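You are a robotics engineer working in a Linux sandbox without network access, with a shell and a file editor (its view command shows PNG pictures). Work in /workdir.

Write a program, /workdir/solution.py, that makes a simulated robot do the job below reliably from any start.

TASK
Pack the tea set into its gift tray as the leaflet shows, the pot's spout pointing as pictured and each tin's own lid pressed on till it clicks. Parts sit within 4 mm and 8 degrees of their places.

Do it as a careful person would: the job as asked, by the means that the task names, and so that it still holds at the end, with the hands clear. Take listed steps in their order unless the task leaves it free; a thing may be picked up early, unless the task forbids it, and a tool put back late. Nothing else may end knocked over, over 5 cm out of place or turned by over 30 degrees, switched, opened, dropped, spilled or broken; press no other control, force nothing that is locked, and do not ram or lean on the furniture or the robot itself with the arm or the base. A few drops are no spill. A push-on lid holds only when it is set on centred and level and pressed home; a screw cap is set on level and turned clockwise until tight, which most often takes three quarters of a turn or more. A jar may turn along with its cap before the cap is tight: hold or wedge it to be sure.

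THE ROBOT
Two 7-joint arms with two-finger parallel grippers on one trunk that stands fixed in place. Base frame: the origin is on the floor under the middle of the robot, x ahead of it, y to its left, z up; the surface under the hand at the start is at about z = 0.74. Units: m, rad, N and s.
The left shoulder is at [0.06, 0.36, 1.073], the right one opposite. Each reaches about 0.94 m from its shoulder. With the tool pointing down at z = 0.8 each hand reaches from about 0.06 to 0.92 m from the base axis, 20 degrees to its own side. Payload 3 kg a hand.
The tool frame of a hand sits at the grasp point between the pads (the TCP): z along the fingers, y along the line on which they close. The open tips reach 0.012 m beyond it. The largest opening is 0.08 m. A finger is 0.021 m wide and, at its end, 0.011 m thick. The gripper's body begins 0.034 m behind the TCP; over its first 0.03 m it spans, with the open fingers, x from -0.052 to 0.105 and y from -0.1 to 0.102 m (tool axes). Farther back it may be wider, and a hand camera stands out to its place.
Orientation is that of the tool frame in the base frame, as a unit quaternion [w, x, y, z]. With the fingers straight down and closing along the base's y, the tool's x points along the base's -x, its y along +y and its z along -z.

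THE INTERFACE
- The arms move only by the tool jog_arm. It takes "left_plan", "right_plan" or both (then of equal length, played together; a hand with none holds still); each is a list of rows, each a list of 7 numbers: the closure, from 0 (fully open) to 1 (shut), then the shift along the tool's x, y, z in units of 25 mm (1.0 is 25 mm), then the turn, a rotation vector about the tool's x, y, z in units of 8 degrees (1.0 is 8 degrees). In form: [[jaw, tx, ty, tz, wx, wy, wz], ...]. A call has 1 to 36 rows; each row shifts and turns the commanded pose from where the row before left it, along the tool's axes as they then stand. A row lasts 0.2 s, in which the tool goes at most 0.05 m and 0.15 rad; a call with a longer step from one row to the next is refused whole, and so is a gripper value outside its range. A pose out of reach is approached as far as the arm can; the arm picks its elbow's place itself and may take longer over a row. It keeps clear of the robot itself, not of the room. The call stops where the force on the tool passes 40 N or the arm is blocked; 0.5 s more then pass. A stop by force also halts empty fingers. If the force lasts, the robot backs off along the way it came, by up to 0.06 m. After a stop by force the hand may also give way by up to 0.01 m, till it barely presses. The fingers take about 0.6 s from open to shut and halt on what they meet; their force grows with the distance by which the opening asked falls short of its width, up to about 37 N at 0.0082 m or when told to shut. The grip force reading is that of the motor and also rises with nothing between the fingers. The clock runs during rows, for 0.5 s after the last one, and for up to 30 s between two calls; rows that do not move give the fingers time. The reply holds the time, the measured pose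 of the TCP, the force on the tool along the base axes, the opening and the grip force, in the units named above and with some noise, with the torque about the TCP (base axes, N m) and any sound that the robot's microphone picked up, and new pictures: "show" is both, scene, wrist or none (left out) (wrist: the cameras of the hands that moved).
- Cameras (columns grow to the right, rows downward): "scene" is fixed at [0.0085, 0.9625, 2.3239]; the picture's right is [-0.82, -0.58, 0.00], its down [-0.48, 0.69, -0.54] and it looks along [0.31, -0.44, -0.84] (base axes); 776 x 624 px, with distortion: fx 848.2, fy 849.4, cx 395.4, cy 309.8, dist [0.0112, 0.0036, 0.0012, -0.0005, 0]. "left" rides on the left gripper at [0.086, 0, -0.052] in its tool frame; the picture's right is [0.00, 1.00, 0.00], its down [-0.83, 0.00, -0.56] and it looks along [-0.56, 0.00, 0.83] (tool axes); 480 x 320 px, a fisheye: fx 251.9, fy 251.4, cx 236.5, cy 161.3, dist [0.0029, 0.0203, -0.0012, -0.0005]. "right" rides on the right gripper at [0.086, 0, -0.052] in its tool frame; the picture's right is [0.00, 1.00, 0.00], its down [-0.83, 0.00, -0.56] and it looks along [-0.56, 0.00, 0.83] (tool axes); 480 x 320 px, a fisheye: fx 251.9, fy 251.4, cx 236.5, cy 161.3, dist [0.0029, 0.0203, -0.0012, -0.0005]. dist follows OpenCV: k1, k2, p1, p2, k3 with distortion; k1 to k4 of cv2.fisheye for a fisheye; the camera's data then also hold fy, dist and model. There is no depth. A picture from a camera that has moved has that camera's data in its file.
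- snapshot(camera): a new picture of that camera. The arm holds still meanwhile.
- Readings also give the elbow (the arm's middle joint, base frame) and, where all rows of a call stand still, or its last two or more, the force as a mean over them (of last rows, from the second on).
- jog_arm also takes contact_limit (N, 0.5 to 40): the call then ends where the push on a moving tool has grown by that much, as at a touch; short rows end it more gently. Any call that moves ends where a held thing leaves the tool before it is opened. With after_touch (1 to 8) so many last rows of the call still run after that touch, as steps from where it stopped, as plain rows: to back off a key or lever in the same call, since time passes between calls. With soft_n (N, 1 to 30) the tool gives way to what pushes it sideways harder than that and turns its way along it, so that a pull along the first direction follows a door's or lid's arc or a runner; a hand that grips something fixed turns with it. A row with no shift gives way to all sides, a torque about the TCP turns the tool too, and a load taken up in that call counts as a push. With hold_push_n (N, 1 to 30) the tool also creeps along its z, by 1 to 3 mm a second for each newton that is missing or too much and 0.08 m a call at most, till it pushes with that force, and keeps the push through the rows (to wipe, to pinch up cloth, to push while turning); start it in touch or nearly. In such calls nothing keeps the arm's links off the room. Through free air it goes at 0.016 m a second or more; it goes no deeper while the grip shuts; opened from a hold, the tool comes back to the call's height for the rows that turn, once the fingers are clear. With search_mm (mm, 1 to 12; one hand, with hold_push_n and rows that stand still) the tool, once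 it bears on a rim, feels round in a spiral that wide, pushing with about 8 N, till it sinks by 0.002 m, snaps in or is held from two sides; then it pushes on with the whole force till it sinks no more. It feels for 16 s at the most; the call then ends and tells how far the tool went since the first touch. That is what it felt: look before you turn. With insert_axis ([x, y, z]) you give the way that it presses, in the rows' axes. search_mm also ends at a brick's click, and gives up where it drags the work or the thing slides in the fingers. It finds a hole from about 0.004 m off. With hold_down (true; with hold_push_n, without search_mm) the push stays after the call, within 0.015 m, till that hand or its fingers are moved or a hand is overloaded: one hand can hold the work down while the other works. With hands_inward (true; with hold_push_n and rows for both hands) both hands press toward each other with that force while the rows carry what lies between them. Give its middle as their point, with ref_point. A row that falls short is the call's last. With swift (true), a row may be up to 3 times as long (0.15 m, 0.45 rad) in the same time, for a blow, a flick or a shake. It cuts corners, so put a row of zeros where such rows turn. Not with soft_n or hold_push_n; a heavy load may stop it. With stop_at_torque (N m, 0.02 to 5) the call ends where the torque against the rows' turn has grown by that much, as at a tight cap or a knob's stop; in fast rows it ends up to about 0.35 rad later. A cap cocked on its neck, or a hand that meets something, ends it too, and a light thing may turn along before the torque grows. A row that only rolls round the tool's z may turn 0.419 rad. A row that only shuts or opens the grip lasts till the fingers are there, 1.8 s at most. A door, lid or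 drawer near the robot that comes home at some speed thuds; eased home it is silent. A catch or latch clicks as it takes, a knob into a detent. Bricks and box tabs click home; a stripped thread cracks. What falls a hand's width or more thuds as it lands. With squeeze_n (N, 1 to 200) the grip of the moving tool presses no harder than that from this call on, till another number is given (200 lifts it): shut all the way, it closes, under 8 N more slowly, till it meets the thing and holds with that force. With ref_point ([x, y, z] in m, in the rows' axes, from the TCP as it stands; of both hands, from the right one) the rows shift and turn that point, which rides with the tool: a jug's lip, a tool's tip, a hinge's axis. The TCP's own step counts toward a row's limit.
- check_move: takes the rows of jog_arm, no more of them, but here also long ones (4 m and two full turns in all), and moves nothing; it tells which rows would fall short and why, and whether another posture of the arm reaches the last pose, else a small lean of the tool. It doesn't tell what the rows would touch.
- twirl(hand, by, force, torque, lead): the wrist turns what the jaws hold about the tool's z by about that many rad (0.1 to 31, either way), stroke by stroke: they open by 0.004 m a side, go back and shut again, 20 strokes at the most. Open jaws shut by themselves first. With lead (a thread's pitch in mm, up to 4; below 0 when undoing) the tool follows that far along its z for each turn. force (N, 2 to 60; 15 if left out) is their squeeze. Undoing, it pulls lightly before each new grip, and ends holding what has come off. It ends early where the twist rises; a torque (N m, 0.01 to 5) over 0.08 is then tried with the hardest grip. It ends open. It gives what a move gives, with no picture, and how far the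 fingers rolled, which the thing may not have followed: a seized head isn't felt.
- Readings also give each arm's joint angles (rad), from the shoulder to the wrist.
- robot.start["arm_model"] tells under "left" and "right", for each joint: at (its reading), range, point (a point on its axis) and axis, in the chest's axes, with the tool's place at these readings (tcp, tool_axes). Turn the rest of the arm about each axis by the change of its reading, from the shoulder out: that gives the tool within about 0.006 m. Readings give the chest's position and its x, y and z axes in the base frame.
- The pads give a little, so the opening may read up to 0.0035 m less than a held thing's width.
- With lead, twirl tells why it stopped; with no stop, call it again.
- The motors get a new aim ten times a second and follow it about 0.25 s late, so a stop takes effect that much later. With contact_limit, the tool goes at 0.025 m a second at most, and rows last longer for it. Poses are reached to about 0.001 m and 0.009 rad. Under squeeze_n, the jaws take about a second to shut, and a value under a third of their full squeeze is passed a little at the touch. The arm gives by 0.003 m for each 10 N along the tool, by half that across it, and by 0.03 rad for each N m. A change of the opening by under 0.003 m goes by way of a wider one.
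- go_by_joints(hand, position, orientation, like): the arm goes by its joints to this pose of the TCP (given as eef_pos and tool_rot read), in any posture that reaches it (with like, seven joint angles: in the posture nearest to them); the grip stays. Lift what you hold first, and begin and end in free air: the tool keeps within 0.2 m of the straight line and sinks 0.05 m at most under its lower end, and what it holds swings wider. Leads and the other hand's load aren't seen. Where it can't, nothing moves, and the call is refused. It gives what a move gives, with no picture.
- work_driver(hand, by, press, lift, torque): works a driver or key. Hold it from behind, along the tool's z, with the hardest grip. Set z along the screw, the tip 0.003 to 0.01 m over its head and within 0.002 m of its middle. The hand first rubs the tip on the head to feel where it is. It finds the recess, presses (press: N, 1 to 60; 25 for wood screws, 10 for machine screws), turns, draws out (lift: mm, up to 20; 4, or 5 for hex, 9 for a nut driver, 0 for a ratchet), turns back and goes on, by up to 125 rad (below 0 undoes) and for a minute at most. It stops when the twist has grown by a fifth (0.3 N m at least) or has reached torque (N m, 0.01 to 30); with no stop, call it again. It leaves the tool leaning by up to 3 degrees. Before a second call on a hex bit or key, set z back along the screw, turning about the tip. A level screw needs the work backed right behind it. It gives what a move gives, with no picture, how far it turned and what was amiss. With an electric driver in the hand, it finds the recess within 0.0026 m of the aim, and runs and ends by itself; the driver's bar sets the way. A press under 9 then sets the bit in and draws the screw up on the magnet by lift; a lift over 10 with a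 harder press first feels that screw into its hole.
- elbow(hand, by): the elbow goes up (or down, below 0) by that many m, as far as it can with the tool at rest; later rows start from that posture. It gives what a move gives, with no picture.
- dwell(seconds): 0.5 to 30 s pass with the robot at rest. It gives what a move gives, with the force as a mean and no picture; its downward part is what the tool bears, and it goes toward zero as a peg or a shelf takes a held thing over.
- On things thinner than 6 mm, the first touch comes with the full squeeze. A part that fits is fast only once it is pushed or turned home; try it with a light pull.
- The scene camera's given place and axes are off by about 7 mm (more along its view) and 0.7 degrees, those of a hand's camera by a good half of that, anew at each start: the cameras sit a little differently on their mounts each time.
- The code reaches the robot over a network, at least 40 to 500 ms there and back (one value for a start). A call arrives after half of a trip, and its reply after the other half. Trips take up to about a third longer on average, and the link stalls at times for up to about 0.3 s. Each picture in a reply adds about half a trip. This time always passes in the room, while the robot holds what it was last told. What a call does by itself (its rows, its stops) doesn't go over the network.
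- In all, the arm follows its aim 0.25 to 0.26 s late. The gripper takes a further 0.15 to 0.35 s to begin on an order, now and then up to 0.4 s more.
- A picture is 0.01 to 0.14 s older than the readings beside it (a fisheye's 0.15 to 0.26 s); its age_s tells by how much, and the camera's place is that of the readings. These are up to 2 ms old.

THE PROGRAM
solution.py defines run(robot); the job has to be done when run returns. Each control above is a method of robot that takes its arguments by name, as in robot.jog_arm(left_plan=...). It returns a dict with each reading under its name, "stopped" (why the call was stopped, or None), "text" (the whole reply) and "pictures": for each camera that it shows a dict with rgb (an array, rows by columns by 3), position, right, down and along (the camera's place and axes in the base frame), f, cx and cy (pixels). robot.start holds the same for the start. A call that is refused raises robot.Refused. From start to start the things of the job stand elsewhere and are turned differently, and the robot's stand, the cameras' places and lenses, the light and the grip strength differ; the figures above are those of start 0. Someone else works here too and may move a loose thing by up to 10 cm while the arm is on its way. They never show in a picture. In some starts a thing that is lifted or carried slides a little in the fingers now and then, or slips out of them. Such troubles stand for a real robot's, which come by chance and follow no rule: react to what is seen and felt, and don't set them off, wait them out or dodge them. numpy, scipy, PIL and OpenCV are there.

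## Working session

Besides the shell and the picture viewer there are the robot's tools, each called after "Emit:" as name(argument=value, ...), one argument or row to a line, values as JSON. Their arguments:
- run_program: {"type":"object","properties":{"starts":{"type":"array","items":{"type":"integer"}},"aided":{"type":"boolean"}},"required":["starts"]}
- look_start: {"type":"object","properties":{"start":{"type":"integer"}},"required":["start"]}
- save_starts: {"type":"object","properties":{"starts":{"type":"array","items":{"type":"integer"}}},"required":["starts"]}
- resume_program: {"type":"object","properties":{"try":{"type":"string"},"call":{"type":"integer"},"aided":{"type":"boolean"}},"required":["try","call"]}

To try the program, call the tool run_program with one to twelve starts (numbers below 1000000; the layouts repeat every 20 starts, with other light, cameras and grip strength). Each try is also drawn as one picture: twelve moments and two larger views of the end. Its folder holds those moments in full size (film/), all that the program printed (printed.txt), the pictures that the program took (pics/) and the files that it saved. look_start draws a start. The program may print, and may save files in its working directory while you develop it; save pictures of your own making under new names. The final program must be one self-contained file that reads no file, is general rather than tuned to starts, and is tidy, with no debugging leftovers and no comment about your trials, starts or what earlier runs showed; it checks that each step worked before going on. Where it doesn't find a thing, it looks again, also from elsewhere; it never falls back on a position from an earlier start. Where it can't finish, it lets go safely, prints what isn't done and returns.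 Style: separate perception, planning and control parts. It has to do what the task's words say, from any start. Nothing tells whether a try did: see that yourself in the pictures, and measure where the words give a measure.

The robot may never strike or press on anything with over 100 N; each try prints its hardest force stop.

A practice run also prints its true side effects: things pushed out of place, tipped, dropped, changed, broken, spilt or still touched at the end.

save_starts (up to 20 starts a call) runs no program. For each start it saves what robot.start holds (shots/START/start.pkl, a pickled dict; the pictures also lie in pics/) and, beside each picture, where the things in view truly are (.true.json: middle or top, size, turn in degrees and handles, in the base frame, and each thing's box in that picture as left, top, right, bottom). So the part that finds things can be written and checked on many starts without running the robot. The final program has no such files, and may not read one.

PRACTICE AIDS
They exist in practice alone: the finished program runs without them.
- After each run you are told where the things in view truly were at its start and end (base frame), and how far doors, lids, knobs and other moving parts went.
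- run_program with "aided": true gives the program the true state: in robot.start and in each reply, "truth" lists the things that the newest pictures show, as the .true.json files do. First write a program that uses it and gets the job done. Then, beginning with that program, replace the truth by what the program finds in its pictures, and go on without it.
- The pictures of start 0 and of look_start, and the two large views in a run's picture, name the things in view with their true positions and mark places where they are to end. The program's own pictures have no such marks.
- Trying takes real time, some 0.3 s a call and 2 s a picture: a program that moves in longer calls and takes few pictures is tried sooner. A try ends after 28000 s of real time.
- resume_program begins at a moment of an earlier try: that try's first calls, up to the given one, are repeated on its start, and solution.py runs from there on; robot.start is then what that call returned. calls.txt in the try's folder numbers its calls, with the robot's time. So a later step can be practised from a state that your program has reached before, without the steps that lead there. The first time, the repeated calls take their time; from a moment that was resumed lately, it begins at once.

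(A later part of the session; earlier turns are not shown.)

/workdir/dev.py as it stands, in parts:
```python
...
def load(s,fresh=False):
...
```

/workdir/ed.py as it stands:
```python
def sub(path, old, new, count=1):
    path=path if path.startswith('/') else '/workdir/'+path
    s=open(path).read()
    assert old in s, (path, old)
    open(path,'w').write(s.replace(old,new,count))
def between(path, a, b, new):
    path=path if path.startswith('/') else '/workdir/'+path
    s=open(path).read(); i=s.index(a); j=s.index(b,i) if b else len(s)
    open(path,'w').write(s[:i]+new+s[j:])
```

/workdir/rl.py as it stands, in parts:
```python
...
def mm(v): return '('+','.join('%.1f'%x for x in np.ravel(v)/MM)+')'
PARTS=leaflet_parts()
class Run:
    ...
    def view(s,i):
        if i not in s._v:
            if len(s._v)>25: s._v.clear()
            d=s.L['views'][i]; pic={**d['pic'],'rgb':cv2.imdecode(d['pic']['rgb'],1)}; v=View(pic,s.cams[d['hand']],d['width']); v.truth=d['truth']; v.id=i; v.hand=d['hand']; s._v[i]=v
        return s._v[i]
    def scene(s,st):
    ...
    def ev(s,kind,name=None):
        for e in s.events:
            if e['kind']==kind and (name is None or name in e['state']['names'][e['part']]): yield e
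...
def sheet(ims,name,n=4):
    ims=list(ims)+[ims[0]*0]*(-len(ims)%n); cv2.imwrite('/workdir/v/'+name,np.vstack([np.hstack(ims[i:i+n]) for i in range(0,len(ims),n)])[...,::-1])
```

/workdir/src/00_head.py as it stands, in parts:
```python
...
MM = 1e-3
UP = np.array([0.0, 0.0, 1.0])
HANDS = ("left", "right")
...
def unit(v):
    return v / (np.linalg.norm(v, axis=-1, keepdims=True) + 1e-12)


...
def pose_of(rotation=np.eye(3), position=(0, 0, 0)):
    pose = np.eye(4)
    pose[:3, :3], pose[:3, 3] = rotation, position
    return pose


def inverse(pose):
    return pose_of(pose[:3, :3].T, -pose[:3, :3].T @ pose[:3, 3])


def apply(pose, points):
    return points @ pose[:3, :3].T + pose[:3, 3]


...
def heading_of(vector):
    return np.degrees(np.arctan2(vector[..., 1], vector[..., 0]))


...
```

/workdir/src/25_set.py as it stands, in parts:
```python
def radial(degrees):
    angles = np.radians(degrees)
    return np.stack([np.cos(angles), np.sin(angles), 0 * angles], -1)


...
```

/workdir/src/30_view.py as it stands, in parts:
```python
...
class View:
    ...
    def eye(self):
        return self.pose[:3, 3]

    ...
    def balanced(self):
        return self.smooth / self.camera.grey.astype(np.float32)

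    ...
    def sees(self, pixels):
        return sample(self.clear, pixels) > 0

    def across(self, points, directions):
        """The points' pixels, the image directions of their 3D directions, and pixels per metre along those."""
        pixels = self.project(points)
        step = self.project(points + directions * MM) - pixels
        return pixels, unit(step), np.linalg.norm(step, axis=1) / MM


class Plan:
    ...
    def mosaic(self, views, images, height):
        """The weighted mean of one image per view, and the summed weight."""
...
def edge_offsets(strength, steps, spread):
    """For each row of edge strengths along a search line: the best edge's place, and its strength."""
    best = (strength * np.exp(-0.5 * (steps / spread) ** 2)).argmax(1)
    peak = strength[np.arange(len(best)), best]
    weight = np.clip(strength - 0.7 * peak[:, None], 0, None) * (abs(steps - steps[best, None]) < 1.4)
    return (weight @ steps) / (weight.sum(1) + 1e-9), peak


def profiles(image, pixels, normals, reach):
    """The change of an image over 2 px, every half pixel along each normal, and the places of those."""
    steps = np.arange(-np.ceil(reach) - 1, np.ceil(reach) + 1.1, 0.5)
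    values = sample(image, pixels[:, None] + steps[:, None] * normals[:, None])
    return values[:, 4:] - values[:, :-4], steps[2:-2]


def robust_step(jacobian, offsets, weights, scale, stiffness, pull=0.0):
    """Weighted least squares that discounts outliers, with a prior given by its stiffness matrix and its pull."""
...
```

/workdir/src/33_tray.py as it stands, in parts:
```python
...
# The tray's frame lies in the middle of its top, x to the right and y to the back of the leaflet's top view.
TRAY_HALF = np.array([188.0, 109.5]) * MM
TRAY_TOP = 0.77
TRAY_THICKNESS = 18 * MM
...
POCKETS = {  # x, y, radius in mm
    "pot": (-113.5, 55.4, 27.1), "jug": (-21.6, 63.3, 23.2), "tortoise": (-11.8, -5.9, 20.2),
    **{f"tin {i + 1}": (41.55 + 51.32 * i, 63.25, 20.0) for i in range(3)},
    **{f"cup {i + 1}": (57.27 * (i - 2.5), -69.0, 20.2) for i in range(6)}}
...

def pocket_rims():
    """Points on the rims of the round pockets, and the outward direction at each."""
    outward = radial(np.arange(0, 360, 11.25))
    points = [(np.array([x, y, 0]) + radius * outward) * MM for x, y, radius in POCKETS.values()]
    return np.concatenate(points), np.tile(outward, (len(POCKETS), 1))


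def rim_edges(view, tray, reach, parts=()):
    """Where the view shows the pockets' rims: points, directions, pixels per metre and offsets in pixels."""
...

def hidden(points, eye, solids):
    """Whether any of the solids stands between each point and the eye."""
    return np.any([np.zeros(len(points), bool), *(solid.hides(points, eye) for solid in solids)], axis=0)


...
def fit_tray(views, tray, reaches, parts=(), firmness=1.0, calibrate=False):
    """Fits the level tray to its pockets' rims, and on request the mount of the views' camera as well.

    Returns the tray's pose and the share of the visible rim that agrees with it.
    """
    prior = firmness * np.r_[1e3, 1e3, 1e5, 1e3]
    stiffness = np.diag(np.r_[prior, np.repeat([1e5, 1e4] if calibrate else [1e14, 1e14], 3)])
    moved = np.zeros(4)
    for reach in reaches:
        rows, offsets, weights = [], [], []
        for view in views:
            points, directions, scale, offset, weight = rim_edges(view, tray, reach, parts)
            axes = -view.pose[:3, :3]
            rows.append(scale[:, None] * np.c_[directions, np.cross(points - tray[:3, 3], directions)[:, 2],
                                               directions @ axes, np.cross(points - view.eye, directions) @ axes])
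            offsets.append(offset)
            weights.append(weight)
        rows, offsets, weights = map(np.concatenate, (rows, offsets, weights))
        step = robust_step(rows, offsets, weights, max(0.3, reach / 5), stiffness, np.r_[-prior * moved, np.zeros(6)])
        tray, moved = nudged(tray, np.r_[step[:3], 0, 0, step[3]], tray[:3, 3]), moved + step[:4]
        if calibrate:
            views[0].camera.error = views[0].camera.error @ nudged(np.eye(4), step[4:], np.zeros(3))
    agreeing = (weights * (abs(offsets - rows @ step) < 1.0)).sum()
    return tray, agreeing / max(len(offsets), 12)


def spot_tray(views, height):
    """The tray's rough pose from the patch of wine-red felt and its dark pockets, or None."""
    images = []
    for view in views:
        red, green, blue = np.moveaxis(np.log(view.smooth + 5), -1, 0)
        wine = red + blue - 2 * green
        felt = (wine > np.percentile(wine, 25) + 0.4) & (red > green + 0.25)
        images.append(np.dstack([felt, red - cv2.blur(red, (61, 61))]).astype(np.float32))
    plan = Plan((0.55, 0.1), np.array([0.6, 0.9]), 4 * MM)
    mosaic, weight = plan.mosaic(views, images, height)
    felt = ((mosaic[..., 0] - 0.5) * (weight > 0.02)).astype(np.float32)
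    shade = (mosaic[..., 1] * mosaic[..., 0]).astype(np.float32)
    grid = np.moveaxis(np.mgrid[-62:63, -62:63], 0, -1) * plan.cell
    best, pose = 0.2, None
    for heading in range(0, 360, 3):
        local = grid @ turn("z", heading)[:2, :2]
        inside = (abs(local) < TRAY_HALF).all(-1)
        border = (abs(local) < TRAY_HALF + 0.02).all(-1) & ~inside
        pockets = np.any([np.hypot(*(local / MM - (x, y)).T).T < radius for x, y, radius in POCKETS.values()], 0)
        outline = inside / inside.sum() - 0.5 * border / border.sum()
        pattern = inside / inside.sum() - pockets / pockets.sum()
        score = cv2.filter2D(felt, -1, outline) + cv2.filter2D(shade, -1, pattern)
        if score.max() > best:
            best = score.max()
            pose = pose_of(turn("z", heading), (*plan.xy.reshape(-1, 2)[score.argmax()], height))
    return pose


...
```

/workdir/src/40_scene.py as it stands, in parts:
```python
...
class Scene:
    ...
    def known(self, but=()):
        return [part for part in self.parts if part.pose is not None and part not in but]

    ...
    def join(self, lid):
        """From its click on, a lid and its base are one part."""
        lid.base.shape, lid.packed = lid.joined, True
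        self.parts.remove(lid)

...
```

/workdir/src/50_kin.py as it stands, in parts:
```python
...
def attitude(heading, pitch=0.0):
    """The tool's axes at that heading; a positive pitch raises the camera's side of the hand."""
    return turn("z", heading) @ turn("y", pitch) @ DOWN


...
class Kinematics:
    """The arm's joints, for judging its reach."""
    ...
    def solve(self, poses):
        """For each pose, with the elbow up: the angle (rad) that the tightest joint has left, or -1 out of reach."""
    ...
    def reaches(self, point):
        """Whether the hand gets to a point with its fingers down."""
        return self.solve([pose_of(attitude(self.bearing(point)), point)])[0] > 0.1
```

```bash
cd /workdir; sed -n 1,60p runs/011_start3/dev.txt | cut -c1-420; sed -n 278,300p runs/011_start3/dev.txt | cut -c1-420
```

```text
 238    examine greenT v22 [0.53 0.4 ] 0.29 tilt 146 err(28.2,789.2,11.6) tilt 146/0 yaw 73
 239    examine blackT v22 [0.53 0.39] 0.00  
 240    examine cup1(gre v22 [0.52 0.41] 0.72 tilt 0 err(-1.6,0.3,2.5) tilt 0/0
 262    elbow left 0.11>0.05 [ 0.5  0.9  0.7  1.6 -0.7  0.9  1.2] [ 0.9  0.7  0.3  1.6 -0.3  0.8  1. ]
 270    examine jug v24 [ 0.35 -0.27] 0.00  
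 271    examine redT v24 [ 0.35 -0.27] 0.18 tilt 0 err(-211.3,-228.5,1.2) tilt 0/0 yaw 36
 274    examine greenT v24 [ 0.35 -0.27] 0.17 tilt 0 err(-144.1,122.3,13.0) tilt 0/0 yaw 65
 277    examine blackT v24 [ 0.35 -0.26] 0.73 tilt 0 err(-0.1,0.4,1.2) tilt 0/0 yaw -0
 278    examine cup2(whi v24 [ 0.34 -0.26] 0.25 tilt 142 err(35.5,-591.9,14.0) tilt 142/0
 296    CANNOT right [-1.1 -0.4  0.1  2.4  0.1  1.1 -0.4] to [0.32 0.33 0.85] roll 24 right hand would fall short: row 2 (row 2: the arm would meet the other arm; short by 0.02 m and 0.017 rad; no clear posture reaches the last pose from here; it does with the tool turned by [0.087, 0.244, 0.0] rad about the base axes)
 296    elbow right 0.02>0.02 [-1.1 -0.4  0.1  2.4  0.1  1.1 -0.4] [-1.1 -0.4  0.1  2.4  0.1  1.1 -0.4]
 299    CANNOT right [-1.1 -0.4  0.1  2.4  0.1  1.1 -0.4] to [0.32 0.33 0.85] roll 24 right hand would fall short: row 2 (row 2: the arm would meet the other arm; short by 0.02 m and 0.017 rad; no clear posture reaches the last pose from here; it does with the tool turned by [0.087, 0.244, 0.0] rad about the base axes)
 318    examine redT v26 [0.32 0.34] 0.00  
 320    examine greenT v26 [0.32 0.34] 0.00  
 320    examine cup2(whi v26 [0.33 0.34] 0.69 tilt 0 err(-0.4,-1.3,2.3) tilt 0/0
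 323    elbow right 0.12>0.12 [ 0.6  1.1  0.9  1.3 -0.9  1.2 -0.4] [ 0.6  1.1  0.9  1.3 -0.9  1.1 -0.4]
 344    examine pot v28 [0.45 0.25] 0.00  
 344    examine redT v28 [0.45 0.25] 0.00  
 347    examine greenT v28 [0.4  0.29] 0.31 tilt 142 err(-88.2,663.6,11.4) tilt 142/0 yaw 47
 347    examine cup1(gre v28 [0.41 0.28] 0.74 tilt 0 err(-1.6,0.6,2.9) tilt 0/0
 369    examine jug v30 [0.6  0.39] 0.66 tilt 0 err(0.0,0.7,-0.5) tilt 0/0 yaw 4
 369    examine cup2(whi v30 [0.6  0.37] 0.00  
 380    elbow right 0.28>0.21 [-2.6  1.2  2.1  2.3 -0.9  1.6  0.4] [-2.8  0.8  2.2  2.3 -0.7  1.4  0.2]
 383    CANNOT right [-2.8  0.8  2.2  2.3 -0.7  1.4  0.2] to [0.25 0.42 0.85] roll 45 right hand would fall short: row 3, 4 (row 3: the arm would meet the other arm; short by 0.097 m and 0.105 rad; no clear posture reaches the last pose from here; it does with the tool turned by [0.262, 0.0, 0.035] rad about the base axes)
 384    elbow right 0.21>0.21 [-2.8  0.8  2.2  2.3 -0.7  1.4  0.2] [-2.8  0.8  2.2  2.3 -0.7  1.4  0.2]
 386    CANNOT right [-2.8  0.8  2.2  2.3 -0.7  1.4  0.2] to [0.25 0.42 0.85] roll 45 right hand would fall short: row 3, 4 (row 3: the arm would meet the other arm; short by 0.097 m and 0.105 rad; no clear posture reaches the last pose from here; it does with the tool turned by [0.262, 0.0, 0.035] rad about the base axes)
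 388    elbow right 0.21>0.21 [-2.8  0.8  2.2  2.3 -0.7  1.4  0.2] [-2.8  0.8  2.2  2.3 -0.7  1.4  0.2]
 390    CANNOT right [-2.8  0.8  2.2  2.3 -0.7  1.4  0.2] to [0.24 0.39 0.87] roll 55 right hand would fall short: row 3, 4 (row 3: the arm would meet the other arm; short by 0.059 m and 0.087 rad; no clear posture reaches the last pose from here; it does with the tool turned by [0.262, 0.035, 0.052] rad about the base axes)
 391    elbow right 0.21>0.21 [-2.8  0.8  2.2  2.3 -0.7  1.4  0.2] [-2.8  0.8  2.2  2.3 -0.7  1.4  0.2]
 393    CANNOT right [-2.8  0.8  2.2  2.3 -0.7  1.4  0.2] to [0.24 0.39 0.87] roll 55 right hand would fall short: row 3, 4 (row 3: the arm would meet the other arm; short by 0.059 m and 0.087 rad; no clear posture reaches the last pose from here; it does with the tool turned by [0.262, 0.035, 0.052] rad about the base axes)
 394    elbow right 0.21>0.21 [-2.8  0.8  2.2  2.3 -0.7  1.4  0.2] [-2.8  0.8  2.2  2.3 -0.7  1.4  0.2]
 397    CANNOT right [-2.8  0.8  2.2  2.3 -0.7  1.4  0.2] to [0.28 0.41 0.85] roll 105 right hand would fall short: row 4, 5 (row 4: the arm would meet the other arm; short by 0.046 m and 0.105 rad; no clear posture reaches the last pose from here; it does with the tool turned by [0.244, 0.07, 0.0] rad about the base axes)
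 397    elbow right 0.21>0.21 [-2.8  0.8  2.2  2.3 -0.7  1.4  0.2] [-2.8  0.8  2.2  2.3 -0.7  1.4  0.2]
 399    CANNOT right [-2.8  0.8  2.2  2.3 -0.7  1.4  0.2] to [0.28 0.41 0.85] roll 105 right hand would fall short: row 4, 5 (row 4: the arm would meet the other arm; short by 0.046 m and 0.105 rad; no clear posture reaches the last pose from here; it does with the tool turned by [0.244, 0.07, 0.0] rad about the base axes)
 400    elbow right 0.21>0.21 [-2.8  0.8  2.2  2.3 -0.7  1.4  0.2] [-2.8  0.8  2.2  2.3 -0.7  1.4  0.2]
 409    examine redT v32 [0.27 0.43] 0.39 tilt 53 err(-285.6,458.4,12.4) tilt 53/0 yaw 78
 410    examine greenT v32 [0.27 0.43] 0.38 tilt 53 err(-218.9,811.4,23.0) tilt 53/0 yaw -39
 411    examine cup2(whi v32 [0.27 0.44] 0.67 tilt 0 err(0.7,-4.0,2.9) tilt 0/0
 413    elbow right 0.14>0.14 [ 0.6  1.2  1.1  1.4 -1.1  1.   0.1] [ 0.6  1.2  1.1  1.4 -1.1  1.   0.1]
 422    elbow right 0.19>0.06 [-0.4  0.9  1.1  1.9 -1.   1.  -0.2] [ 0.2  0.5  0.4  2.  -0.3  0.7 -0.6]
 428    examine pot v33 [ 0.56 -0.03] 0.00  
 428    examine jug v33 [ 0.57 -0.02] 0.00  
 433    examine redT v33 [ 0.56 -0.03] 0.66 tilt 0 err(0.5,-0.2,-0.4) tilt 0/0 yaw 2
 435    examine greenT v33 [ 0.57 -0.02] 0.00  
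 455    examine jug v35 [ 0.49 -0.38] 0.17 tilt 39 err(-113.1,-772.1,-19.9) tilt 39/0 yaw -164
 456    examine redT v35 [ 0.5  -0.38] 0.00  
 461    examine greenT v35 [ 0.49 -0.38] 0.66 tilt 0 err(0.5,-0.2,-0.7) tilt 0/0 yaw 2
 492    examine pot v37 [ 0.34 -0.39] 0.53 tilt 51 err(0.3,0.6,2.5) tilt 51/52 yaw -5
 496 survey [0.3949 0.0564 0.771 ] 39 views; pot 0.53 t51 L-pot 0.81 jug 0.66 redT 0.66 greenT 0.66 blackT 0.73 L-redT 0.90 L-greenT 0.91 L-blackT 0.73 scoop 0.68 tortoise 0.67 cup1(gre 0.72 cup2(whi 0.69 cup3(blu 0.74 cup4(blu 0.69 cup5(whi 0.67 cup6(gre 0.74
 496 == step pot 
 516    CANNOT left [-0.9 -0.4  0.   2.4  0.   1.1 -0.4] to [ 0.34 -0.38  0.85] roll -24 left hand would fall short: row 2 (row 2: the arm would meet the other arm; short by 0.034 m and 0.035 rad; no clear posture reaches the last pose from here; it does with the tool turned by [-0.244, -0.087, 0.0] rad about the base axes)
 517    elbow left 0.01>0.01 [-0.9 -0.4  0.   2.4  0.   1.1 -0.4] [-0.9 -0.4  0.   2.4  0.   1.1 -0.4]
 520    CANNOT left [-0.9 -0.4  0.   2.4  0.   1.1 -0.4] to [ 0.34 -0.38  0.85] roll -24 left hand would fall short: row 2 (row 2: the arm would meet the other arm; short by 0.022 m and 0.017 rad; no clear posture reaches the last pose from here; it does with the tool turned by [-0.244, -0.087, 0.0] rad about the base axes)
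 541    review pot v39 0.76 moved (-0.1,-0.2,-0.7) tilt 53 err(0.2,0.4,1.8) tilt 53/52 yaw 0
 542    move pot right final from [ 0.34 -0.38] pitch 53>0 head -99>126 w 54.6 gaps (7.0,7.0)
 560    refit pot v41 0.71 moved (0.2,0.0,0.2) tilt 53 err(0.3,0.4,2.0) tilt 53/52 yaw -0
 564    feel touched False miss (0.6,-0.5,-0.0) F [0.3, -0.4, 0.0]
 567    grip w 55.9 f 12.3
 594    held pot v42 0.59 moved (-0.1,0.4,-1.0) tilt 1 err(-0.4,-2.2,-0.2) tilt 1/1 yaw 1
 594    track v42 True (0.5,-0.3,-0.6) yaw -89.8
1565    track v121 True (0.0,-0.8,0.0) yaw -89.5
1575    feel touched True miss (-0.0,-0.6,7.7) F [-0.1, -0.4, 0.9]
1581    track v122 True (-0.4,0.3,-0.0) yaw -89.5
1582    refit cup4(blu v122 0.64 moved (-1.3,1.0,1.6) tilt 0 err(-1.2,1.4,1.5) tilt 0/0
1582    seated cup4(blu True (-0.3,-1.1,1.3) tilt 0.4 yaw -0.1
1582 == step cup5(whi 
1590    elbow right 0.15>0.07 [ 0.  -0.6 -0.8  2.4 -0.5  1.2 -0. ] [-0.4 -0.4 -0.5  2.4 -0.2  1.1 -0.2]
1593    CANNOT right [-0.4 -0.4 -0.5  2.4 -0.2  1.1 -0.2] to [0.25 0.42 0.86] roll 45 right hand would fall short: row 3, 4 (row 3: the arm would meet the other arm; short by 0.15 m and 0.157 rad; no clear posture reaches the last pose from here; it does with the tool turned by [0.524, 0.0, 0.07] rad about the base axes)
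1594    elbow right 0.07>0.02 [-0.4 -0.4 -0.5  2.4 -0.2  1.1 -0.2] [-0.7 -0.4 -0.2  2.4 -0.1  1.1 -0.3]
1597    CANNOT right [-0.7 -0.4 -0.2  2.4 -0.1  1.1 -0.3] to [0.25 0.42 0.86] roll 45 right hand would fall short: row 3, 4 (row 3: the arm would meet the other arm; short by 0.15 m and 0.157 rad; no clear posture reaches the last pose from here; it does with the tool turned by [0.524, 0.0, 0.07] rad about the base axes)
1600    CANNOT right [-0.7 -0.4 -0.2  2.4 -0.1  1.1 -0.3] to [0.24 0.4  0.88] roll 55 right hand would fall short: row 3, 4 (row 3: the arm would meet the other arm; short by 0.122 m and 0.157 rad; no clear posture reaches the last pose from here; it does with the tool turned by [0.506, 0.087, 0.087] rad about the base axes)
1601    elbow right 0.02>0.02 [-0.7 -0.4 -0.2  2.4 -0.1  1.1 -0.3] [-0.7 -0.4 -0.2  2.4 -0.1  1.1 -0.3]
1604    CANNOT right [-0.7 -0.4 -0.2  2.4 -0.1  1.1 -0.3] to [0.24 0.4  0.88] roll 55 right hand would fall short: row 3, 4 (row 3: the arm would meet the other arm; short by 0.124 m and 0.157 rad; no clear posture reaches the last pose from here; it does with the tool turned by [0.506, 0.087, 0.087] rad about the base axes)
1608    CANNOT right [-0.7 -0.4 -0.2  2.4 -0.1  1.1 -0.3] to [0.28 0.42 0.86] roll 105 right hand would fall short: row 4, 5 (row 4: the arm would meet the other arm; short by 0.072 m and 0.157 rad; no clear posture reaches the last pose from here; it does with the tool turned by [0.244, 0.07, 0.0] rad about the base axes)
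1609    elbow right 0.02>0.02 [-0.7 -0.4 -0.2  2.4 -0.1  1.1 -0.3] [-0.7 -0.4 -0.2  2.4 -0.1  1.1 -0.3]
1612    CANNOT right [-0.7 -0.4 -0.2  2.4 -0.1  1.1 -0.3] to [0.28 0.42 0.86] roll 105 right hand would fall short: row 4, 5 (row 4: the arm would meet the other arm; short by 0.072 m and 0.157 rad; no clear posture reaches the last pose from here; it does with the tool turned by [0.244, 0.07, 0.0] rad about the base axes)
1616    CANNOT right [-0.7 -0.4 -0.2  2.4 -0.1  1.1 -0.3] to [0.27 0.39 0.88] roll 95 right hand would fall short: row 4 (row 4: the arm would meet the other arm; short by 0.021 m and 0.035 rad; another posture of the arm reaches the last pose)
1616    elbow right 0.02>0.02 [-0.7 -0.4 -0.2  2.4 -0.1  1.1 -0.3] [-0.7 -0.4 -0.2  2.4 -0.1  1.1 -0.3]
1620    CANNOT right [-0.7 -0.4 -0.2  2.4 -0.1  1.1 -0.3] to [0.27 0.39 0.88] roll 95 right hand would fall short: row 4 (row 4: the arm would meet the other arm; short by 0.02 m and 0.035 rad; another posture of the arm reaches the last pose)
1622    SETBACK OutOfReach no camera gets near the cup 5 (white)
1622 == step cup5(whi 
1629    CANNOT right [-0.7 -0.4 -0.2  2.4 -0.1  1.1 -0.3] to [0.25 0.42 0.86] roll 45 right hand would fall short: row 3, 4 (row 3: the arm would meet the other arm; short by 0.147 m and 0.175 rad; no clear posture reaches the last pose from here; it does with the tool turned by [0.524, 0.0, 0.07] rad about the base axes)
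1630    elbow right 0.02>0.02 [-0.7 -0.4 -0.2  2.4 -0.1  1.1 -0.3] [-0.7 -0.4 -0.2  2.4 -0.1  1.1 -0.3]
```

View /workdir/start0/pics/000_scene.png

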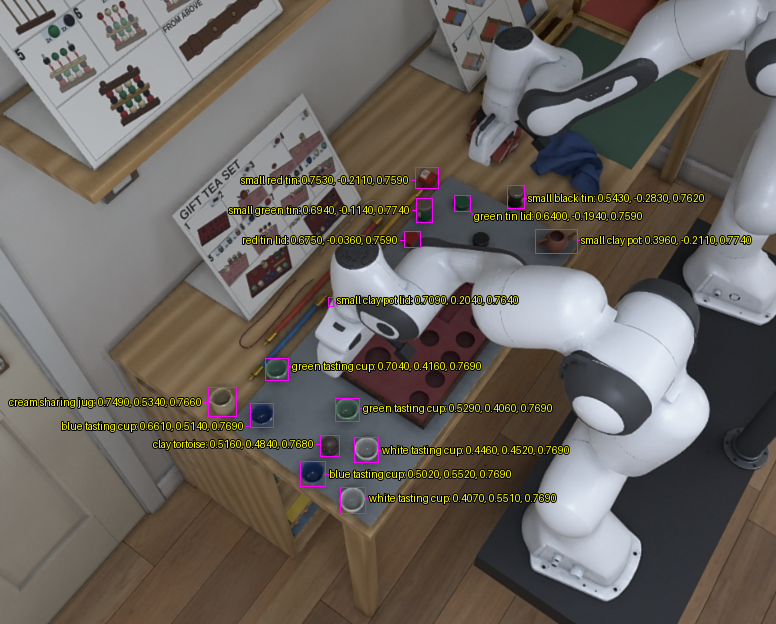

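```bash
cd /workdir; ls shots shots/3 shots/3/pics runs/011_start3 runs/011_start3/film; cat t7.py
```

```text
runs/011_start3:
calls.txt
dev.txt
film
film.png
log.pkl
pics
printed.txt
sheet0.png
sheet1.png
sheet2.png
sheet3.png
solution.py

runs/011_start3/film:
00_0s.png
01_57s.png
02_139s.png
03_244s.png
04_391s.png
05_615s.png
06_845s.png
07_1099s.png
08_1351s.png
09_1685s.png
10_2078s.png
11_2453s.png

shots:
0
1
10
11
12
13
14
15
16
17
18
19
2
3
4
5
6
7
8
9

shots/3:
pics
start.pkl

shots/3/pics:
000_left.json
000_left.png
000_left.true.json
000_right.json
000_right.png
000_right.true.json
000_scene.json
000_scene.png
000_scene.true.json
from ev2 import *
def scene_of(s):
    V,cams,tray,q,T,d=load(s); sc=Scene(tray); sc.board,sc.board_half,cl,P=pickle.load(open(f'cache/scene{s}.pkl','rb'))
    for p,(a,b) in zip(sc.parts,P): p.pose,p.score=a,b
    W=[v for v in V if v.tag in('first','cal','survey')]
    # repair wrong survey poses from the truth
    used=[]
    for p in sc.parts:
        tt=[t for t in T if t['name']==tname(p) and not any(t is u for u in used)]
        if not tt: continue
        t=min(tt,key=lambda t:np.linalg.norm(p.middle-t['centre'])) if p.pose is not None else tt[0]; used.append(t)
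        if t.get('tilt',0)<3: p.pose=placed(p.shape,turn('z',t['yaw']),np.array(t['centre']))
        elif p.pose is None or abs(tilt_of(p.pose)-t['tilt'])>8 or np.linalg.norm(p.middle-t['centre'])>.008:
            c=np.array(t['centre']); f=sc.examine(p.shape,c,best_views(V,c,3),but=[p]); p.pose=f.pose; print('   re-examined',short(p),'%.2f t%.0f/%d'%(f.score,tilt_of(f.pose),t['tilt']))
    sc.find_leaflet(W); sc.map_clutter(W)
    return sc,d
if __name__=='__main__':
  for s in map(int,sys.argv[1:]):
    f=f'cache/plan{s}.pkl'
    if not os.path.exists(f):
        sc,d=scene_of(s); pickle.dump((sc.tray,sc.board,sc.board_half,sc.colourful,sc.leaflet,[p.pose for p in sc.parts],{k:v for k,v in d['start'].items() if k!='pictures'}),open(f,'wb'))
    tray,b,bh,c,l,P,start=pickle.load(open(f,'rb')); sc=Scene(tray); sc.board,sc.board_half,sc.colourful,sc.leaflet=b,bh,c,l
    for p,a in zip(sc.parts,P): p.pose=a
    pl=Planner(sc,{h:Kinematics(start,h) for h in HANDS}); out=[]; t0=time.time()
    for p in sc.parts:
        for k in range(5):
            m=pl.next_move(p)
            if m is None: out.append('!!'+short(p)+' NONE'); p.pose=sc.goal(p); p.packed=True; break
            a,b=m.part.pose@inverse(m.held),m.target@inverse(m.held); la,lb=[np.sign(x[2,0])*(180-tilt_of(x)) for x in(a,b)]
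            o=short(m.part)+':'+m.hand[0]
            if abs(la)>3 or abs(lb)>3: o+='(%.0f>%.0f)'%(la,lb)
            if min(m.gaps)<4.5*MM: o+='[g%.0f/%.0f]'%tuple(np.array(m.gaps)/MM)
            if not m.final: o='~'+o+'t%.0f>%.0f'%(tilt_of(m.part.pose),tilt_of(m.target))
            if len(o)>len(short(m.part))+2: out.append(o)
            pl.hand=m.hand; m.part.pose=m.target
            if m.final: p.packed=True; break
            if tilt_of(m.target)<30: m.part.pose=pose_of(swing(m.target[:3,2],UP)@m.target[:3,:3],np.r_[m.target[:2,3],sc.board_top])
        else: out.append('!!'+short(p)+' LOOP'); p.pose=sc.goal(p); p.packed=True
    print(s,'%.0fs'%(time.time()-t0),' '.join(out),flush=True)
```

```bash
cd /workdir; python - <<'E'
exec(open('/workdir/rl.py').read())
for s in range(20):
    tray,b,bh,c,l,P,start=pickle.load(open(f'cache/plan{s}.pkl','rb'))
    B={h:Kinematics(start,h) for h in HANDS}
    M=np.array([apply(a,p.shape.centre) for p,a in zip(PARTS,P) if a is not None])
    dl=np.linalg.norm(M[:,:2]-B['left'].shoulder[:2],axis=1); dr=np.linalg.norm(M[:,:2]-B['right'].shoulder[:2],axis=1)
    print(s,'tray',tray[:2,3],'%.0f'%heading_of(tray[:3,0]),'sh',B['left'].shoulder,B['right'].shoulder,'min L %.2f R %.2f'%(dl.min(),dr.min()),'max near %.2f'%np.minimum(dl,dr).max(),'x',M[:,0].min().round(2),M[:,0].max().round(2),'y',M[:,1].min().round(2),M[:,1].max().round(2))
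K=B['left']
print('spare left: rows radius, cols pitch (heading=bearing 0), z=0.79 / 0.86')
for z in(0.785,0.86,0.95):
  for r in (0.16,0.2,0.24,0.28,0.32,0.36):
    print(z,r,' | '.join(' '.join('%5.2f'%K.solve([pose_of(attitude(h,p),(0.06+r,0.36,z))])[0] for p in (-30,-15,0,15,30)) for h in (0,-90,-180)))
E
```

```text
0 tray [0.49 0.16] -90 sh [0.06 0.36 1.07] [ 0.06 -0.36  1.07] min L 0.40 R 0.37 max near 0.71 x 0.4 0.76 y -0.28 0.55
1 tray [0.49 0.01] -90 sh [0.06 0.36 1.07] [ 0.06 -0.36  1.07] min L 0.35 R 0.37 max near 0.71 x 0.39 0.74 y -0.43 0.41
2 tray [0.4  0.21] -90 sh [0.06 0.36 1.07] [ 0.06 -0.36  1.07] min L 0.30 R 0.37 max near 0.61 x 0.3 0.64 y -0.25 0.6
3 tray [0.39 0.06] -89 sh [0.06 0.36 1.07] [ 0.06 -0.36  1.07] min L 0.23 R 0.28 max near 0.60 x 0.27 0.61 y -0.39 0.44
4 tray [0.55 0.2 ] -89 sh [0.06 0.36 1.07] [ 0.06 -0.36  1.07] min L 0.43 R 0.49 max near 0.77 x 0.42 0.77 y -0.24 0.59
5 tray [0.45 0.26] -90 sh [0.06 0.36 1.07] [ 0.06 -0.36  1.07] min L 0.35 R 0.37 max near 0.68 x 0.33 0.71 y -0.15 0.64
6 tray [0.44 0.21] -90 sh [0.06 0.36 1.07] [ 0.06 -0.36  1.07] min L 0.29 R 0.40 max near 0.68 x 0.32 0.7 y -0.22 0.58
7 tray [0.45 0.06] -90 sh [0.06 0.36 1.07] [ 0.06 -0.36  1.07] min L 0.27 R 0.36 max near 0.64 x 0.32 0.68 y -0.39 0.46
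8 tray [0.59 0.01] -90 sh [0.06 0.36 1.07] [ 0.06 -0.36  1.07] min L 0.45 R 0.42 max near 0.80 x 0.48 0.81 y -0.43 0.4
9 tray [0.4  0.06] -90 sh [0.06 0.36 1.07] [ 0.06 -0.36  1.07] min L 0.27 R 0.23 max near 0.62 x 0.27 0.65 y -0.4 0.45
10 tray [0.55 0.21] -90 sh [0.06 0.36 1.07] [ 0.06 -0.36  1.07] min L 0.43 R 0.50 max near 0.78 x 0.48 0.79 y -0.25 0.6
11 tray [0.39 0.16] -90 sh [0.06 0.36 1.07] [ 0.06 -0.36  1.07] min L 0.27 R 0.32 max near 0.59 x 0.29 0.64 y -0.27 0.55
12 tray [0.39 0.11] -90 sh [0.06 0.36 1.07] [ 0.06 -0.36  1.07] min L 0.22 R 0.28 max near 0.63 x 0.27 0.66 y -0.35 0.51
13 tray [0.45 0.21] -90 sh [0.06 0.36 1.07] [ 0.06 -0.36  1.07] min L 0.38 R 0.38 max near 0.68 x 0.36 0.71 y -0.21 0.6
14 tray [0.5  0.06] -90 sh [0.06 0.36 1.07] [ 0.06 -0.36  1.07] min L 0.35 R 0.34 max near 0.70 x 0.4 0.76 y -0.37 0.44
15 tray [0.55 0.06] -89 sh [0.06 0.36 1.07] [ 0.06 -0.36  1.07] min L 0.38 R 0.37 max near 0.83 x 0.43 0.89 y -0.42 0.45
16 tray [0.4  0.06] -89 sh [0.06 0.36 1.07] [ 0.06 -0.36  1.07] min L 0.22 R 0.27 max near 0.61 x 0.27 0.67 y -0.37 0.46
17 tray [0.5  0.26] -89 sh [0.06 0.36 1.07] [ 0.06 -0.36  1.07] min L 0.38 R 0.42 max near 0.70 x 0.39 0.71 y -0.2 0.66
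18 tray [0.4  0.21] -90 sh [0.06 0.36 1.07] [ 0.06 -0.36  1.07] min L 0.28 R 0.31 max near 0.64 x 0.3 0.66 y -0.21 0.57
19 tray [0.5  0.26] -90 sh [0.06 0.36 1.07] [ 0.06 -0.36  1.07] min L 0.36 R 0.42 max near 0.74 x 0.38 0.76 y -0.21 0.64
spare left: rows radius, cols pitch (heading=bearing 0), z=0.79 / 0.86
0.785 0.16 -1.80 -1.11 -0.33 -0.21 -0.04 | -0.12 -0.12 -0.33 -0.12 -0.12 | -0.04 -0.21 -0.33 -1.11 -1.80
0.785 0.2 -1.54 -0.85 -0.23 -0.10  0.07 | -0.03 -0.04 -0.23 -0.04 -0.03 |  0.07 -0.10 -0.23 -0.85 -1.54
0.785 0.24 -1.31 -0.67 -0.12  0.02  0.19 |  0.07  0.04 -0.12  0.04  0.07 |  0.19  0.02 -0.12 -0.67 -1.31
0.785 0.28 -1.13 -0.54 -0.02  0.14  0.31 |  0.17  0.12 -0.02  0.12  0.17 |  0.31  0.14 -0.02 -0.54 -1.13
0.785 0.32 -0.97 -0.43  0.05  0.26  0.44 |  0.27  0.21  0.05  0.21  0.27 |  0.44  0.26  0.05 -0.43 -0.97
0.785 0.36 -0.85 -0.34  0.11  0.38  0.57 |  0.37  0.30  0.11  0.30  0.37 |  0.51  0.38  0.11 -0.34 -0.85
0.86 0.16 -0.70 -1.00 -0.49 -0.26 -0.08 | -0.31 -0.43 -0.49 -0.43 -0.31 | -0.08 -0.26 -0.49 -1.00 -0.70
0.86 0.2 -1.02 -0.50 -0.32 -0.13  0.05 | -0.18 -0.28 -0.32 -0.28 -0.18 |  0.05 -0.13 -0.32 -0.50 -1.02
0.86 0.24 -0.81 -0.33 -0.19 -0.01  0.17 | -0.06 -0.14 -0.19 -0.14 -0.06 |  0.17 -0.01 -0.19 -0.33 -0.81
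0.86 0.28 -0.70 -0.21 -0.06  0.11  0.29 |  0.06 -0.02 -0.06 -0.02  0.06 |  0.29  0.11 -0.06 -0.21 -0.70
0.86 0.32 -0.62 -0.08  0.06  0.23  0.42 |  0.18  0.11  0.06  0.11  0.18 |  0.42  0.23  0.06 -0.08 -0.62
0.86 0.36 -0.55 -0.05  0.18  0.36  0.55 |  0.30  0.23  0.18  0.23  0.30 |  0.51  0.36  0.18 -0.05 -0.55
0.95 0.16 -1.00 -1.00 -0.32 -0.15 -0.00 | -0.24 -0.30 -0.32 -0.30 -0.24 | -0.00 -0.15 -0.32 -1.00 -1.00
0.95 0.2 -1.00 -0.44 -0.23 -0.05  0.11 | -0.15 -0.21 -0.23 -0.21 -0.15 |  0.11 -0.05 -0.23 -0.44 -1.00
0.95 0.24 -1.00 -0.31 -0.12  0.06  0.22 | -0.05 -0.10 -0.12 -0.10 -0.05 |  0.22  0.06 -0.12 -0.31 -1.00
0.95 0.28 -0.36 -0.19 -0.01  0.17  0.34 |  0.06  0.01 -0.01  0.01  0.06 |  0.34  0.17 -0.01 -0.19 -0.36
0.95 0.32 -0.22 -0.07  0.10  0.29  0.47 |  0.18  0.13  0.10  0.13  0.18 |  0.47  0.29  0.10 -0.07 -0.22
0.95 0.36 -0.10  0.05  0.22  0.41  0.59 |  0.29  0.24  0.22  0.24  0.29 |  0.51  0.41  0.22  0.05 -0.10
```

```bash
cd /workdir; cat a6.py; grep -n "track.*False" runs/011_start*/dev.txt | head -30; python - <<'E'
exec(open('/workdir/rl.py').read())
R=Run('011_start8'); n=len(R.L['views'])
ims=[cv2.resize(R.view(i).rgb,None,fx=1.5,fy=1.5,interpolation=cv2.INTER_CUBIC) for i in (3,4,n-9,n-7,n-3,n-1)]
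sheet(ims,'a1.png',2)
E
```

```text
from rl import *
R=Run('011_start8'); e=list(R.ev('track'))[-1]; print(e['views'],e['ok']); sc=R.scene(e['state']); ims=[]
for i in e['views']:
    v=R.view(i); im=cv2.resize(v.rgb,None,fx=1.5,fy=1.5,interpolation=cv2.INTER_CUBIC)
    pts,_,_,off,w=rim_edges(v,sc.tray,3,sc.known())
    for a,o,k in zip(v.project(pts),off,w): cv2.circle(im,tuple(int(round(x*1.5+.25)) for x in a),1,(0,255,0) if k and abs(o)<1 else (255,255,0) if k else (0,200,255),-1)
    c=np.array([(1,1,0),(1,-1,0),(-1,-1,0),(-1,1,0),(1,1,0)])*np.r_[TRAY_HALF,0]
    for a in v.project(apply(sc.tray,np.concatenate([np.linspace(c[k],c[k+1],30) for k in range(4)]))): cv2.circle(im,tuple(int(round(x*1.5+.25)) for x in a),1,(255,0,255),-1)
    ims.append(im)
sheet(ims[:4],'a1.png',2)
runs/011_start0/dev.txt:548:2888    track v276 False (0.0,0.0,0.0) yaw -89.8
runs/011_start5/dev.txt:369:1917    track v158 False (0.0,0.0,0.0) yaw -90.1
runs/011_start5/dev.txt:399:2041    track v166 False (0.0,0.0,0.0) yaw -90.1
runs/011_start5/dev.txt:425:2191    track v177 False (0.0,0.0,0.0) yaw -89.9
runs/011_start8/dev.txt:352:1899    track v163 False (0.0,0.0,0.0) yaw -90.1
```

View /workdir/v/a1.png

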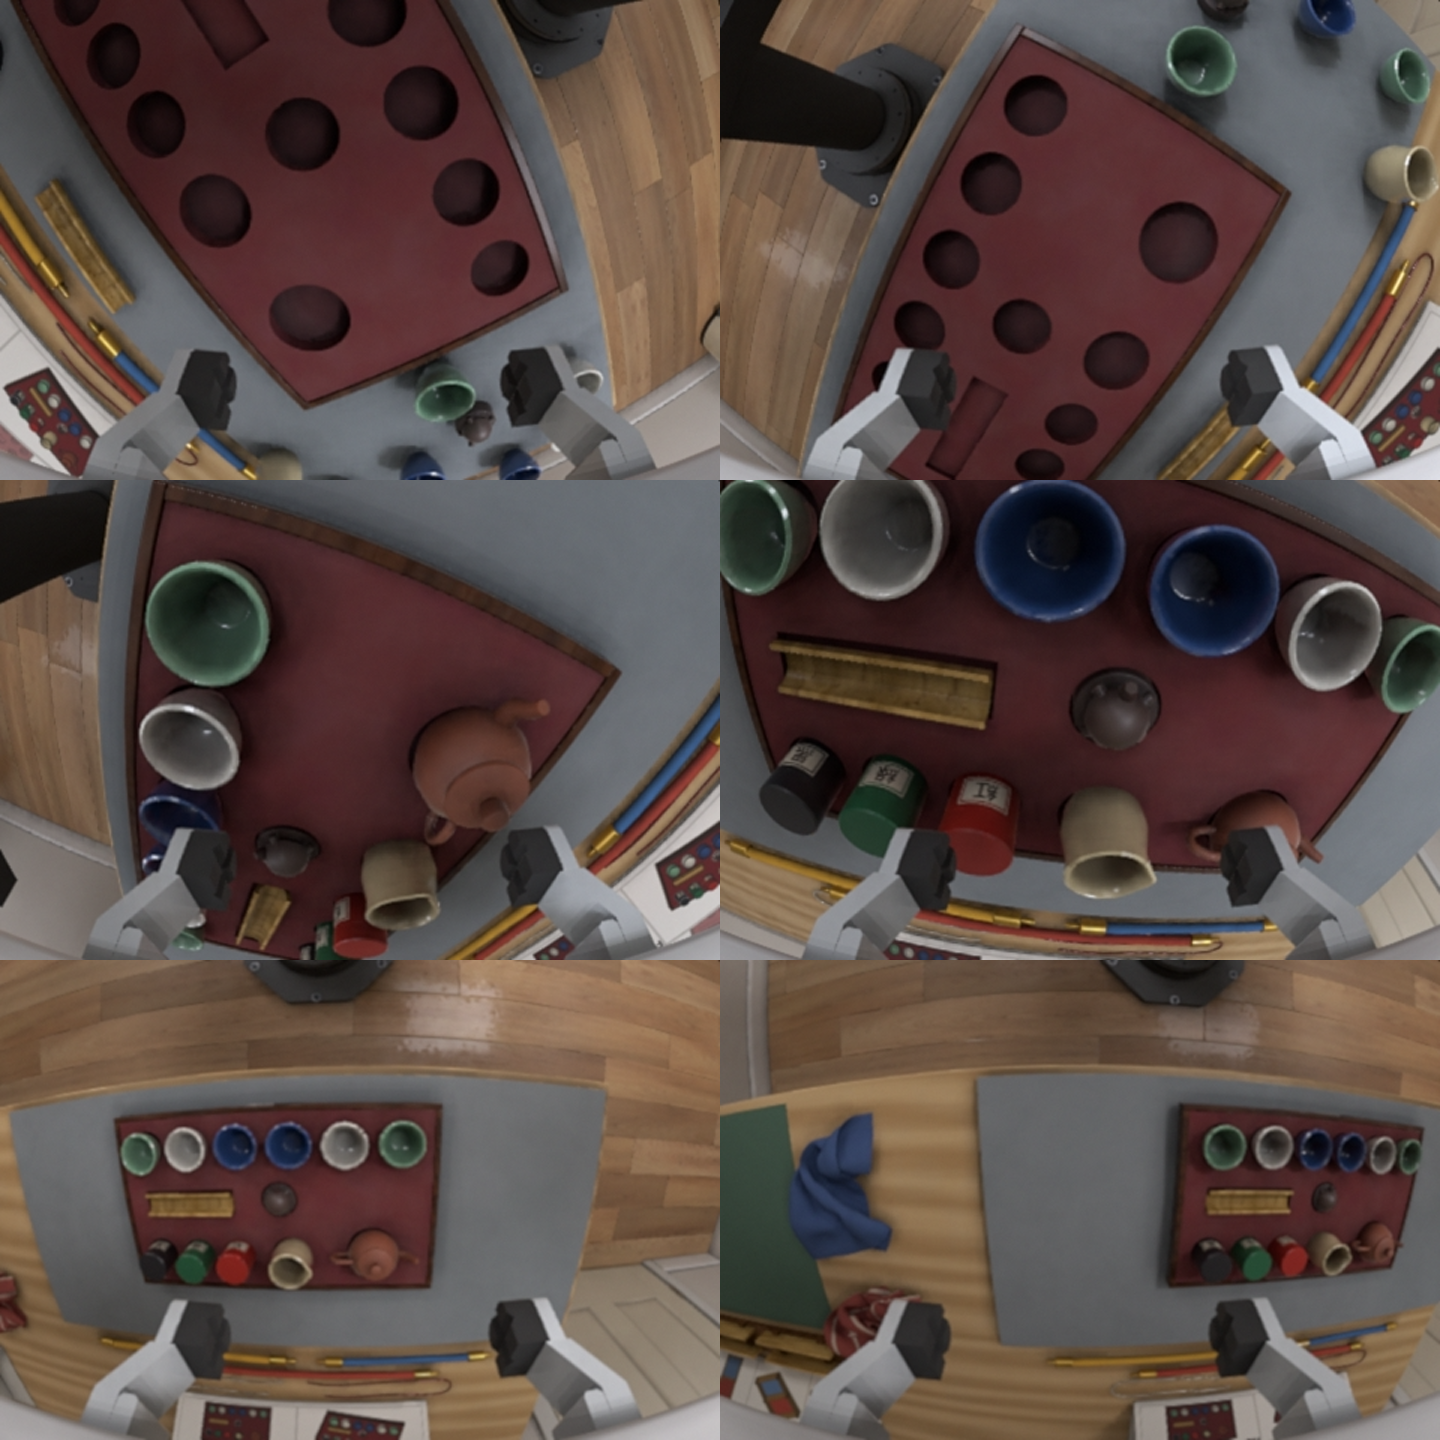

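```bash
cd /workdir; cat > a9.py <<'E'
from rl import *
rows=[];offs=[];ws=[]
H=np.array([188,109.5])*MM; zt=0; zb=-18*MM; C=np.zeros(2)
data=[]
for name in ['011_start0','011_start3','011_start5','011_start8']:
    R=Run(name)
    for e in list(R.ev('track'))[:14]:
        if not e['ok']: continue
        sc=R.scene(e['state']); 
        for i in e['views'][:1]:
            v=R.view(i); tray,share=fit_tray([v],e['tray'],(3,2,2),sc.known(),firmness=100)
            data.append((v,tray,sc.known()))
    sc=R.scene(R.L['survey'])
    for i in range(0,22):
        v=R.view(i); tray,share=fit_tray([v],sc.tray,(3,2,2),sc.known(),firmness=100)
        if share>.7 and len(rim_edges(v,tray,2)[0])>200: data.append((v,tray,sc.known()))
print(len(data))
par=np.array([188,188,109.5,109.5,0,-18.])*MM
for it in range(3):
    A=[];b=[];W=[]
    for v,tray,parts in data:
        for k,(o,t) in enumerate([((1,0,0),(0,1,0)),((-1,0,0),(0,1,0)),((0,1,0),(1,0,0)),((0,-1,0),(1,0,0))]):
            o,t=np.array(o,float),np.array(t,float); L=(0.1,0.1,0.18,0.18)[k]
            p=apply(tray,o*par[k]+np.arange(-L,L,.008)[:,None]*t); o=tray[:3,:3]@o; t=tray[:3,:3]@t
            near=(v.eye-p[0])@o>0; p=p+UP*par[4+int(near)]
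            s=unit(v.eye-p); d=unit(np.cross(t,s)); d*=np.sign(d@(o+UP*(-1 if near else 1)))[:,None]
            pix,n,scale=v.across(p,d); seen=v.sees(pix)&v.sees(pix+4*n)&v.sees(pix-4*n)&(s[:,2]>.35)&~hidden(p,v.eye,parts)
            if not seen.any(): continue
            ch,st=profiles(v.balanced[...,2],pix[seen],n[seen],4); off,stren=edge_offsets(ch,st,4)
            J=np.zeros((seen.sum(),6)); J[:,k]=scale[seen]*(d[seen]@o); J[:,4+int(near)]=scale[seen]*d[seen,2]
            A.append(J); b.append(off); W.append(1.0*(stren>.1))
    A,b,W=map(np.concatenate,(A,b,W)); st=robust_step(A,b,W,.5,np.eye(6)*1e3); par+=st; r=b-A@st
    print(par/MM,len(b),W.mean(),'mad px',np.median(abs(r)),[ '%.2f'%np.median(abs(r[A[:,k]!=0])) for k in range(6)],[(A[:,k]!=0).sum() for k in range(6)])
E
python a9.py
```

```text
112
[186.76 186.65 109.8  109.07   1.06 -17.31] 8274 0.9334058496495045 mad px 0.2941208806429321 ['0.20', '0.24', '0.25', '0.49', '0.28', '0.36'] [np.int64(1348), np.int64(1221), np.int64(3232), np.int64(2473), np.int64(6703), np.int64(1571)]
[186.73 186.63 109.79 109.06   1.1  -17.37] 8250 0.9356363636363636 mad px 0.2794890943343936 ['0.21', '0.25', '0.24', '0.50', '0.26', '0.38'] [np.int64(1342), np.int64(1221), np.int64(3228), np.int64(2459), np.int64(6679), np.int64(1571)]
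[186.72 186.62 109.79 109.06   1.11 -17.38] 8249 0.9356285610377015 mad px 0.28160774020694623 ['0.21', '0.25', '0.24', '0.50', '0.27', '0.38'] [np.int64(1342), np.int64(1221), np.int64(3228), np.int64(2458), np.int64(6677), np.int64(1572)]
```

```bash
cd /workdir; cp -r src src_bak3; python - <<'E'
from ed import *
# ---- tray outline
sub('src/33_tray.py','np.array([188.0, 109.5])','np.array([186.7, 109.6])')
between('src/33_tray.py','def pocket_rims():','def hidden(','''def tray_lines(eye):
    """The pockets' rims and the frame's outline: points, outward directions, and the colour that grows outward."""
    red, blue = 0, 2
    ring = radial(np.arange(0, 360, 11.25))
    lines = [(MM * (radius * ring + (x, y, 0)), ring, red) for x, y, radius in POCKETS.values()]
    for side in radial(np.arange(0, 360, 90)):
        along = np.cross(UP, side)
        reach, length = abs(side[:2]) @ TRAY_HALF, abs(along[:2]) @ TRAY_HALF
        height = -TRAY_THICKNESS if eye @ side > reach else MM
        stops = np.arange(4 * MM - length, length - 4 * MM, 7 * MM)[:, None]
        lines.append((reach * side + height * UP + stops * along, np.tile(side, (len(stops), 1)), blue))
    points, outward, channels = zip(*lines)
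    return np.concatenate(points), np.concatenate(outward), np.repeat(channels, [len(line) for line in points])


def tray_edges(view, tray, reach, parts=()):
    """Where the view shows the tray's lines: points, directions, pixels per metre, offsets in pixels and weights."""
    points, outward, channels = tray_lines(apply(inverse(tray), view.eye))
    points, outward = apply(tray, points), outward @ tray[:3, :3].T
    sight = unit(view.eye - points)
    directions = unit(np.cross(np.cross(UP, outward), sight))
    pixels, normals, scale = view.across(points, directions)
    seen = view.sees(pixels) & (sight[:, 2] > 0.35) & ~hidden(points, view.eye, parts)
    change, steps = profiles(view.smooth, pixels[seen], normals[seen], reach)
    offsets, strength = edge_offsets(change[np.arange(len(change)), :, channels[seen]], steps, reach)
    return points[seen], directions[seen], scale[seen], offsets, 1.0 * (strength > 0.05 * view.camera.grey[0])


''')
sub('src/33_tray.py','''"""Fits the level tray to its pockets' rims, and on request the mount of the views' camera as well.

    Returns the tray's pose and the share of the visible rim that agrees with it.''','''"""Fits the level tray to its lines, and on request the mount of the views' camera as well.

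    Returns the tray's pose and the share of the visible lines that agree with it, lengthwise and crosswise alike.''')
sub('src/33_tray.py','rim_edges(view, tray, reach, parts)','tray_edges(view, tray, reach, parts)')
sub('src/33_tray.py','''    agreeing = (weights * (abs(offsets - rows @ step) < 1.0)).sum()
    return tray, agreeing / max(len(offsets), 12)
''','''    agreeing = weights * (abs(offsets - rows @ step) < max(1.0, reaches[-1] / 2))
    votes = unit(rows[:, :2] @ tray[:2, :2]) ** 2
    return tray, ((agreeing @ votes + 3) / (votes.sum(0) + 4)).min()
''')
sub('src/33_tray.py','def spot_tray(views, height):','def spot_tray(views, headings):')
sub('src/33_tray.py','plan.mosaic(views, images, height)','plan.mosaic(views, images, TRAY_TOP)')
sub('src/33_tray.py','for heading in range(0, 360, 3):','for heading in headings:')
sub('src/33_tray.py','[score.argmax()], height))','[score.argmax()], TRAY_TOP))')
E
cat > a10.py <<'E'
from rl import *
for name in ['011_start0','011_start3','011_start5','011_start8']:
    R=Run(name); out=[]
    for e in R.ev('track'):
        sc=R.scene(e['state']); vs=[R.view(i) for i in e['views']]
        tray,share=fit_tray(vs,sc.tray,(10,7,5,3,2,2),sc.known(),firmness=100)
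        out.append((share,*(tray[:3,3]-R.L['survey']['tray'][:3,3])/MM,heading_of(tray[:3,0]),*(e['tray'][:3,3]-R.L['survey']['tray'][:3,3])/MM))
    o=np.array(out); print(name,len(o),'share',np.sort(o[:,0])[:6],'med',np.median(o[:,0]).round(2),'mean',o.mean(0)[1:],'std',o.std(0)[1:])
    n=len(R.L['views']); sc=R.scene(R.L['end'])
    if name[-1] in '058':
        hi=[i for i in range(n-14,n) if R.view(i).eye[2]>1.1]; vs=[R.view(i) for i in hi[:2]]
        t=spot_tray(vs,range(-150,-30,3)); print('  spot',hi,None if t is None else (mm((t-sc.tray)[:3,3]),heading_of(t[:3,0])))
        if t is not None:
            for parts in ((),sc.known()):
                t2,sh=fit_tray(vs,t,(10,6,4,3),parts); print('   ',mm((t2-sc.tray)[:3,3]),sh)
E
python a10.py
```

```text
011_start0 72 share [0.42 0.43 0.46 0.47 0.47 0.48] med 0.84 mean [  0.87  -0.57  -0.75 -89.96   0.61  -0.67  -0.81] std [1.24 1.02 0.45 0.08 0.83 1.02 0.37]Traceback (most recent call last):
  File "/workdir/a10.py", line 12, in <module>
    t=spot_tray(vs,range(-150,-30,3)); print('  spot',hi,None if t is None else (mm((t-sc.tray)[:3,3]),heading_of(t[:3,0])))
  File "<string>", line 674, in spot_tray
  File "<string>", line 546, in mosaic
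TypeError: 'int' object is not subscriptable
```

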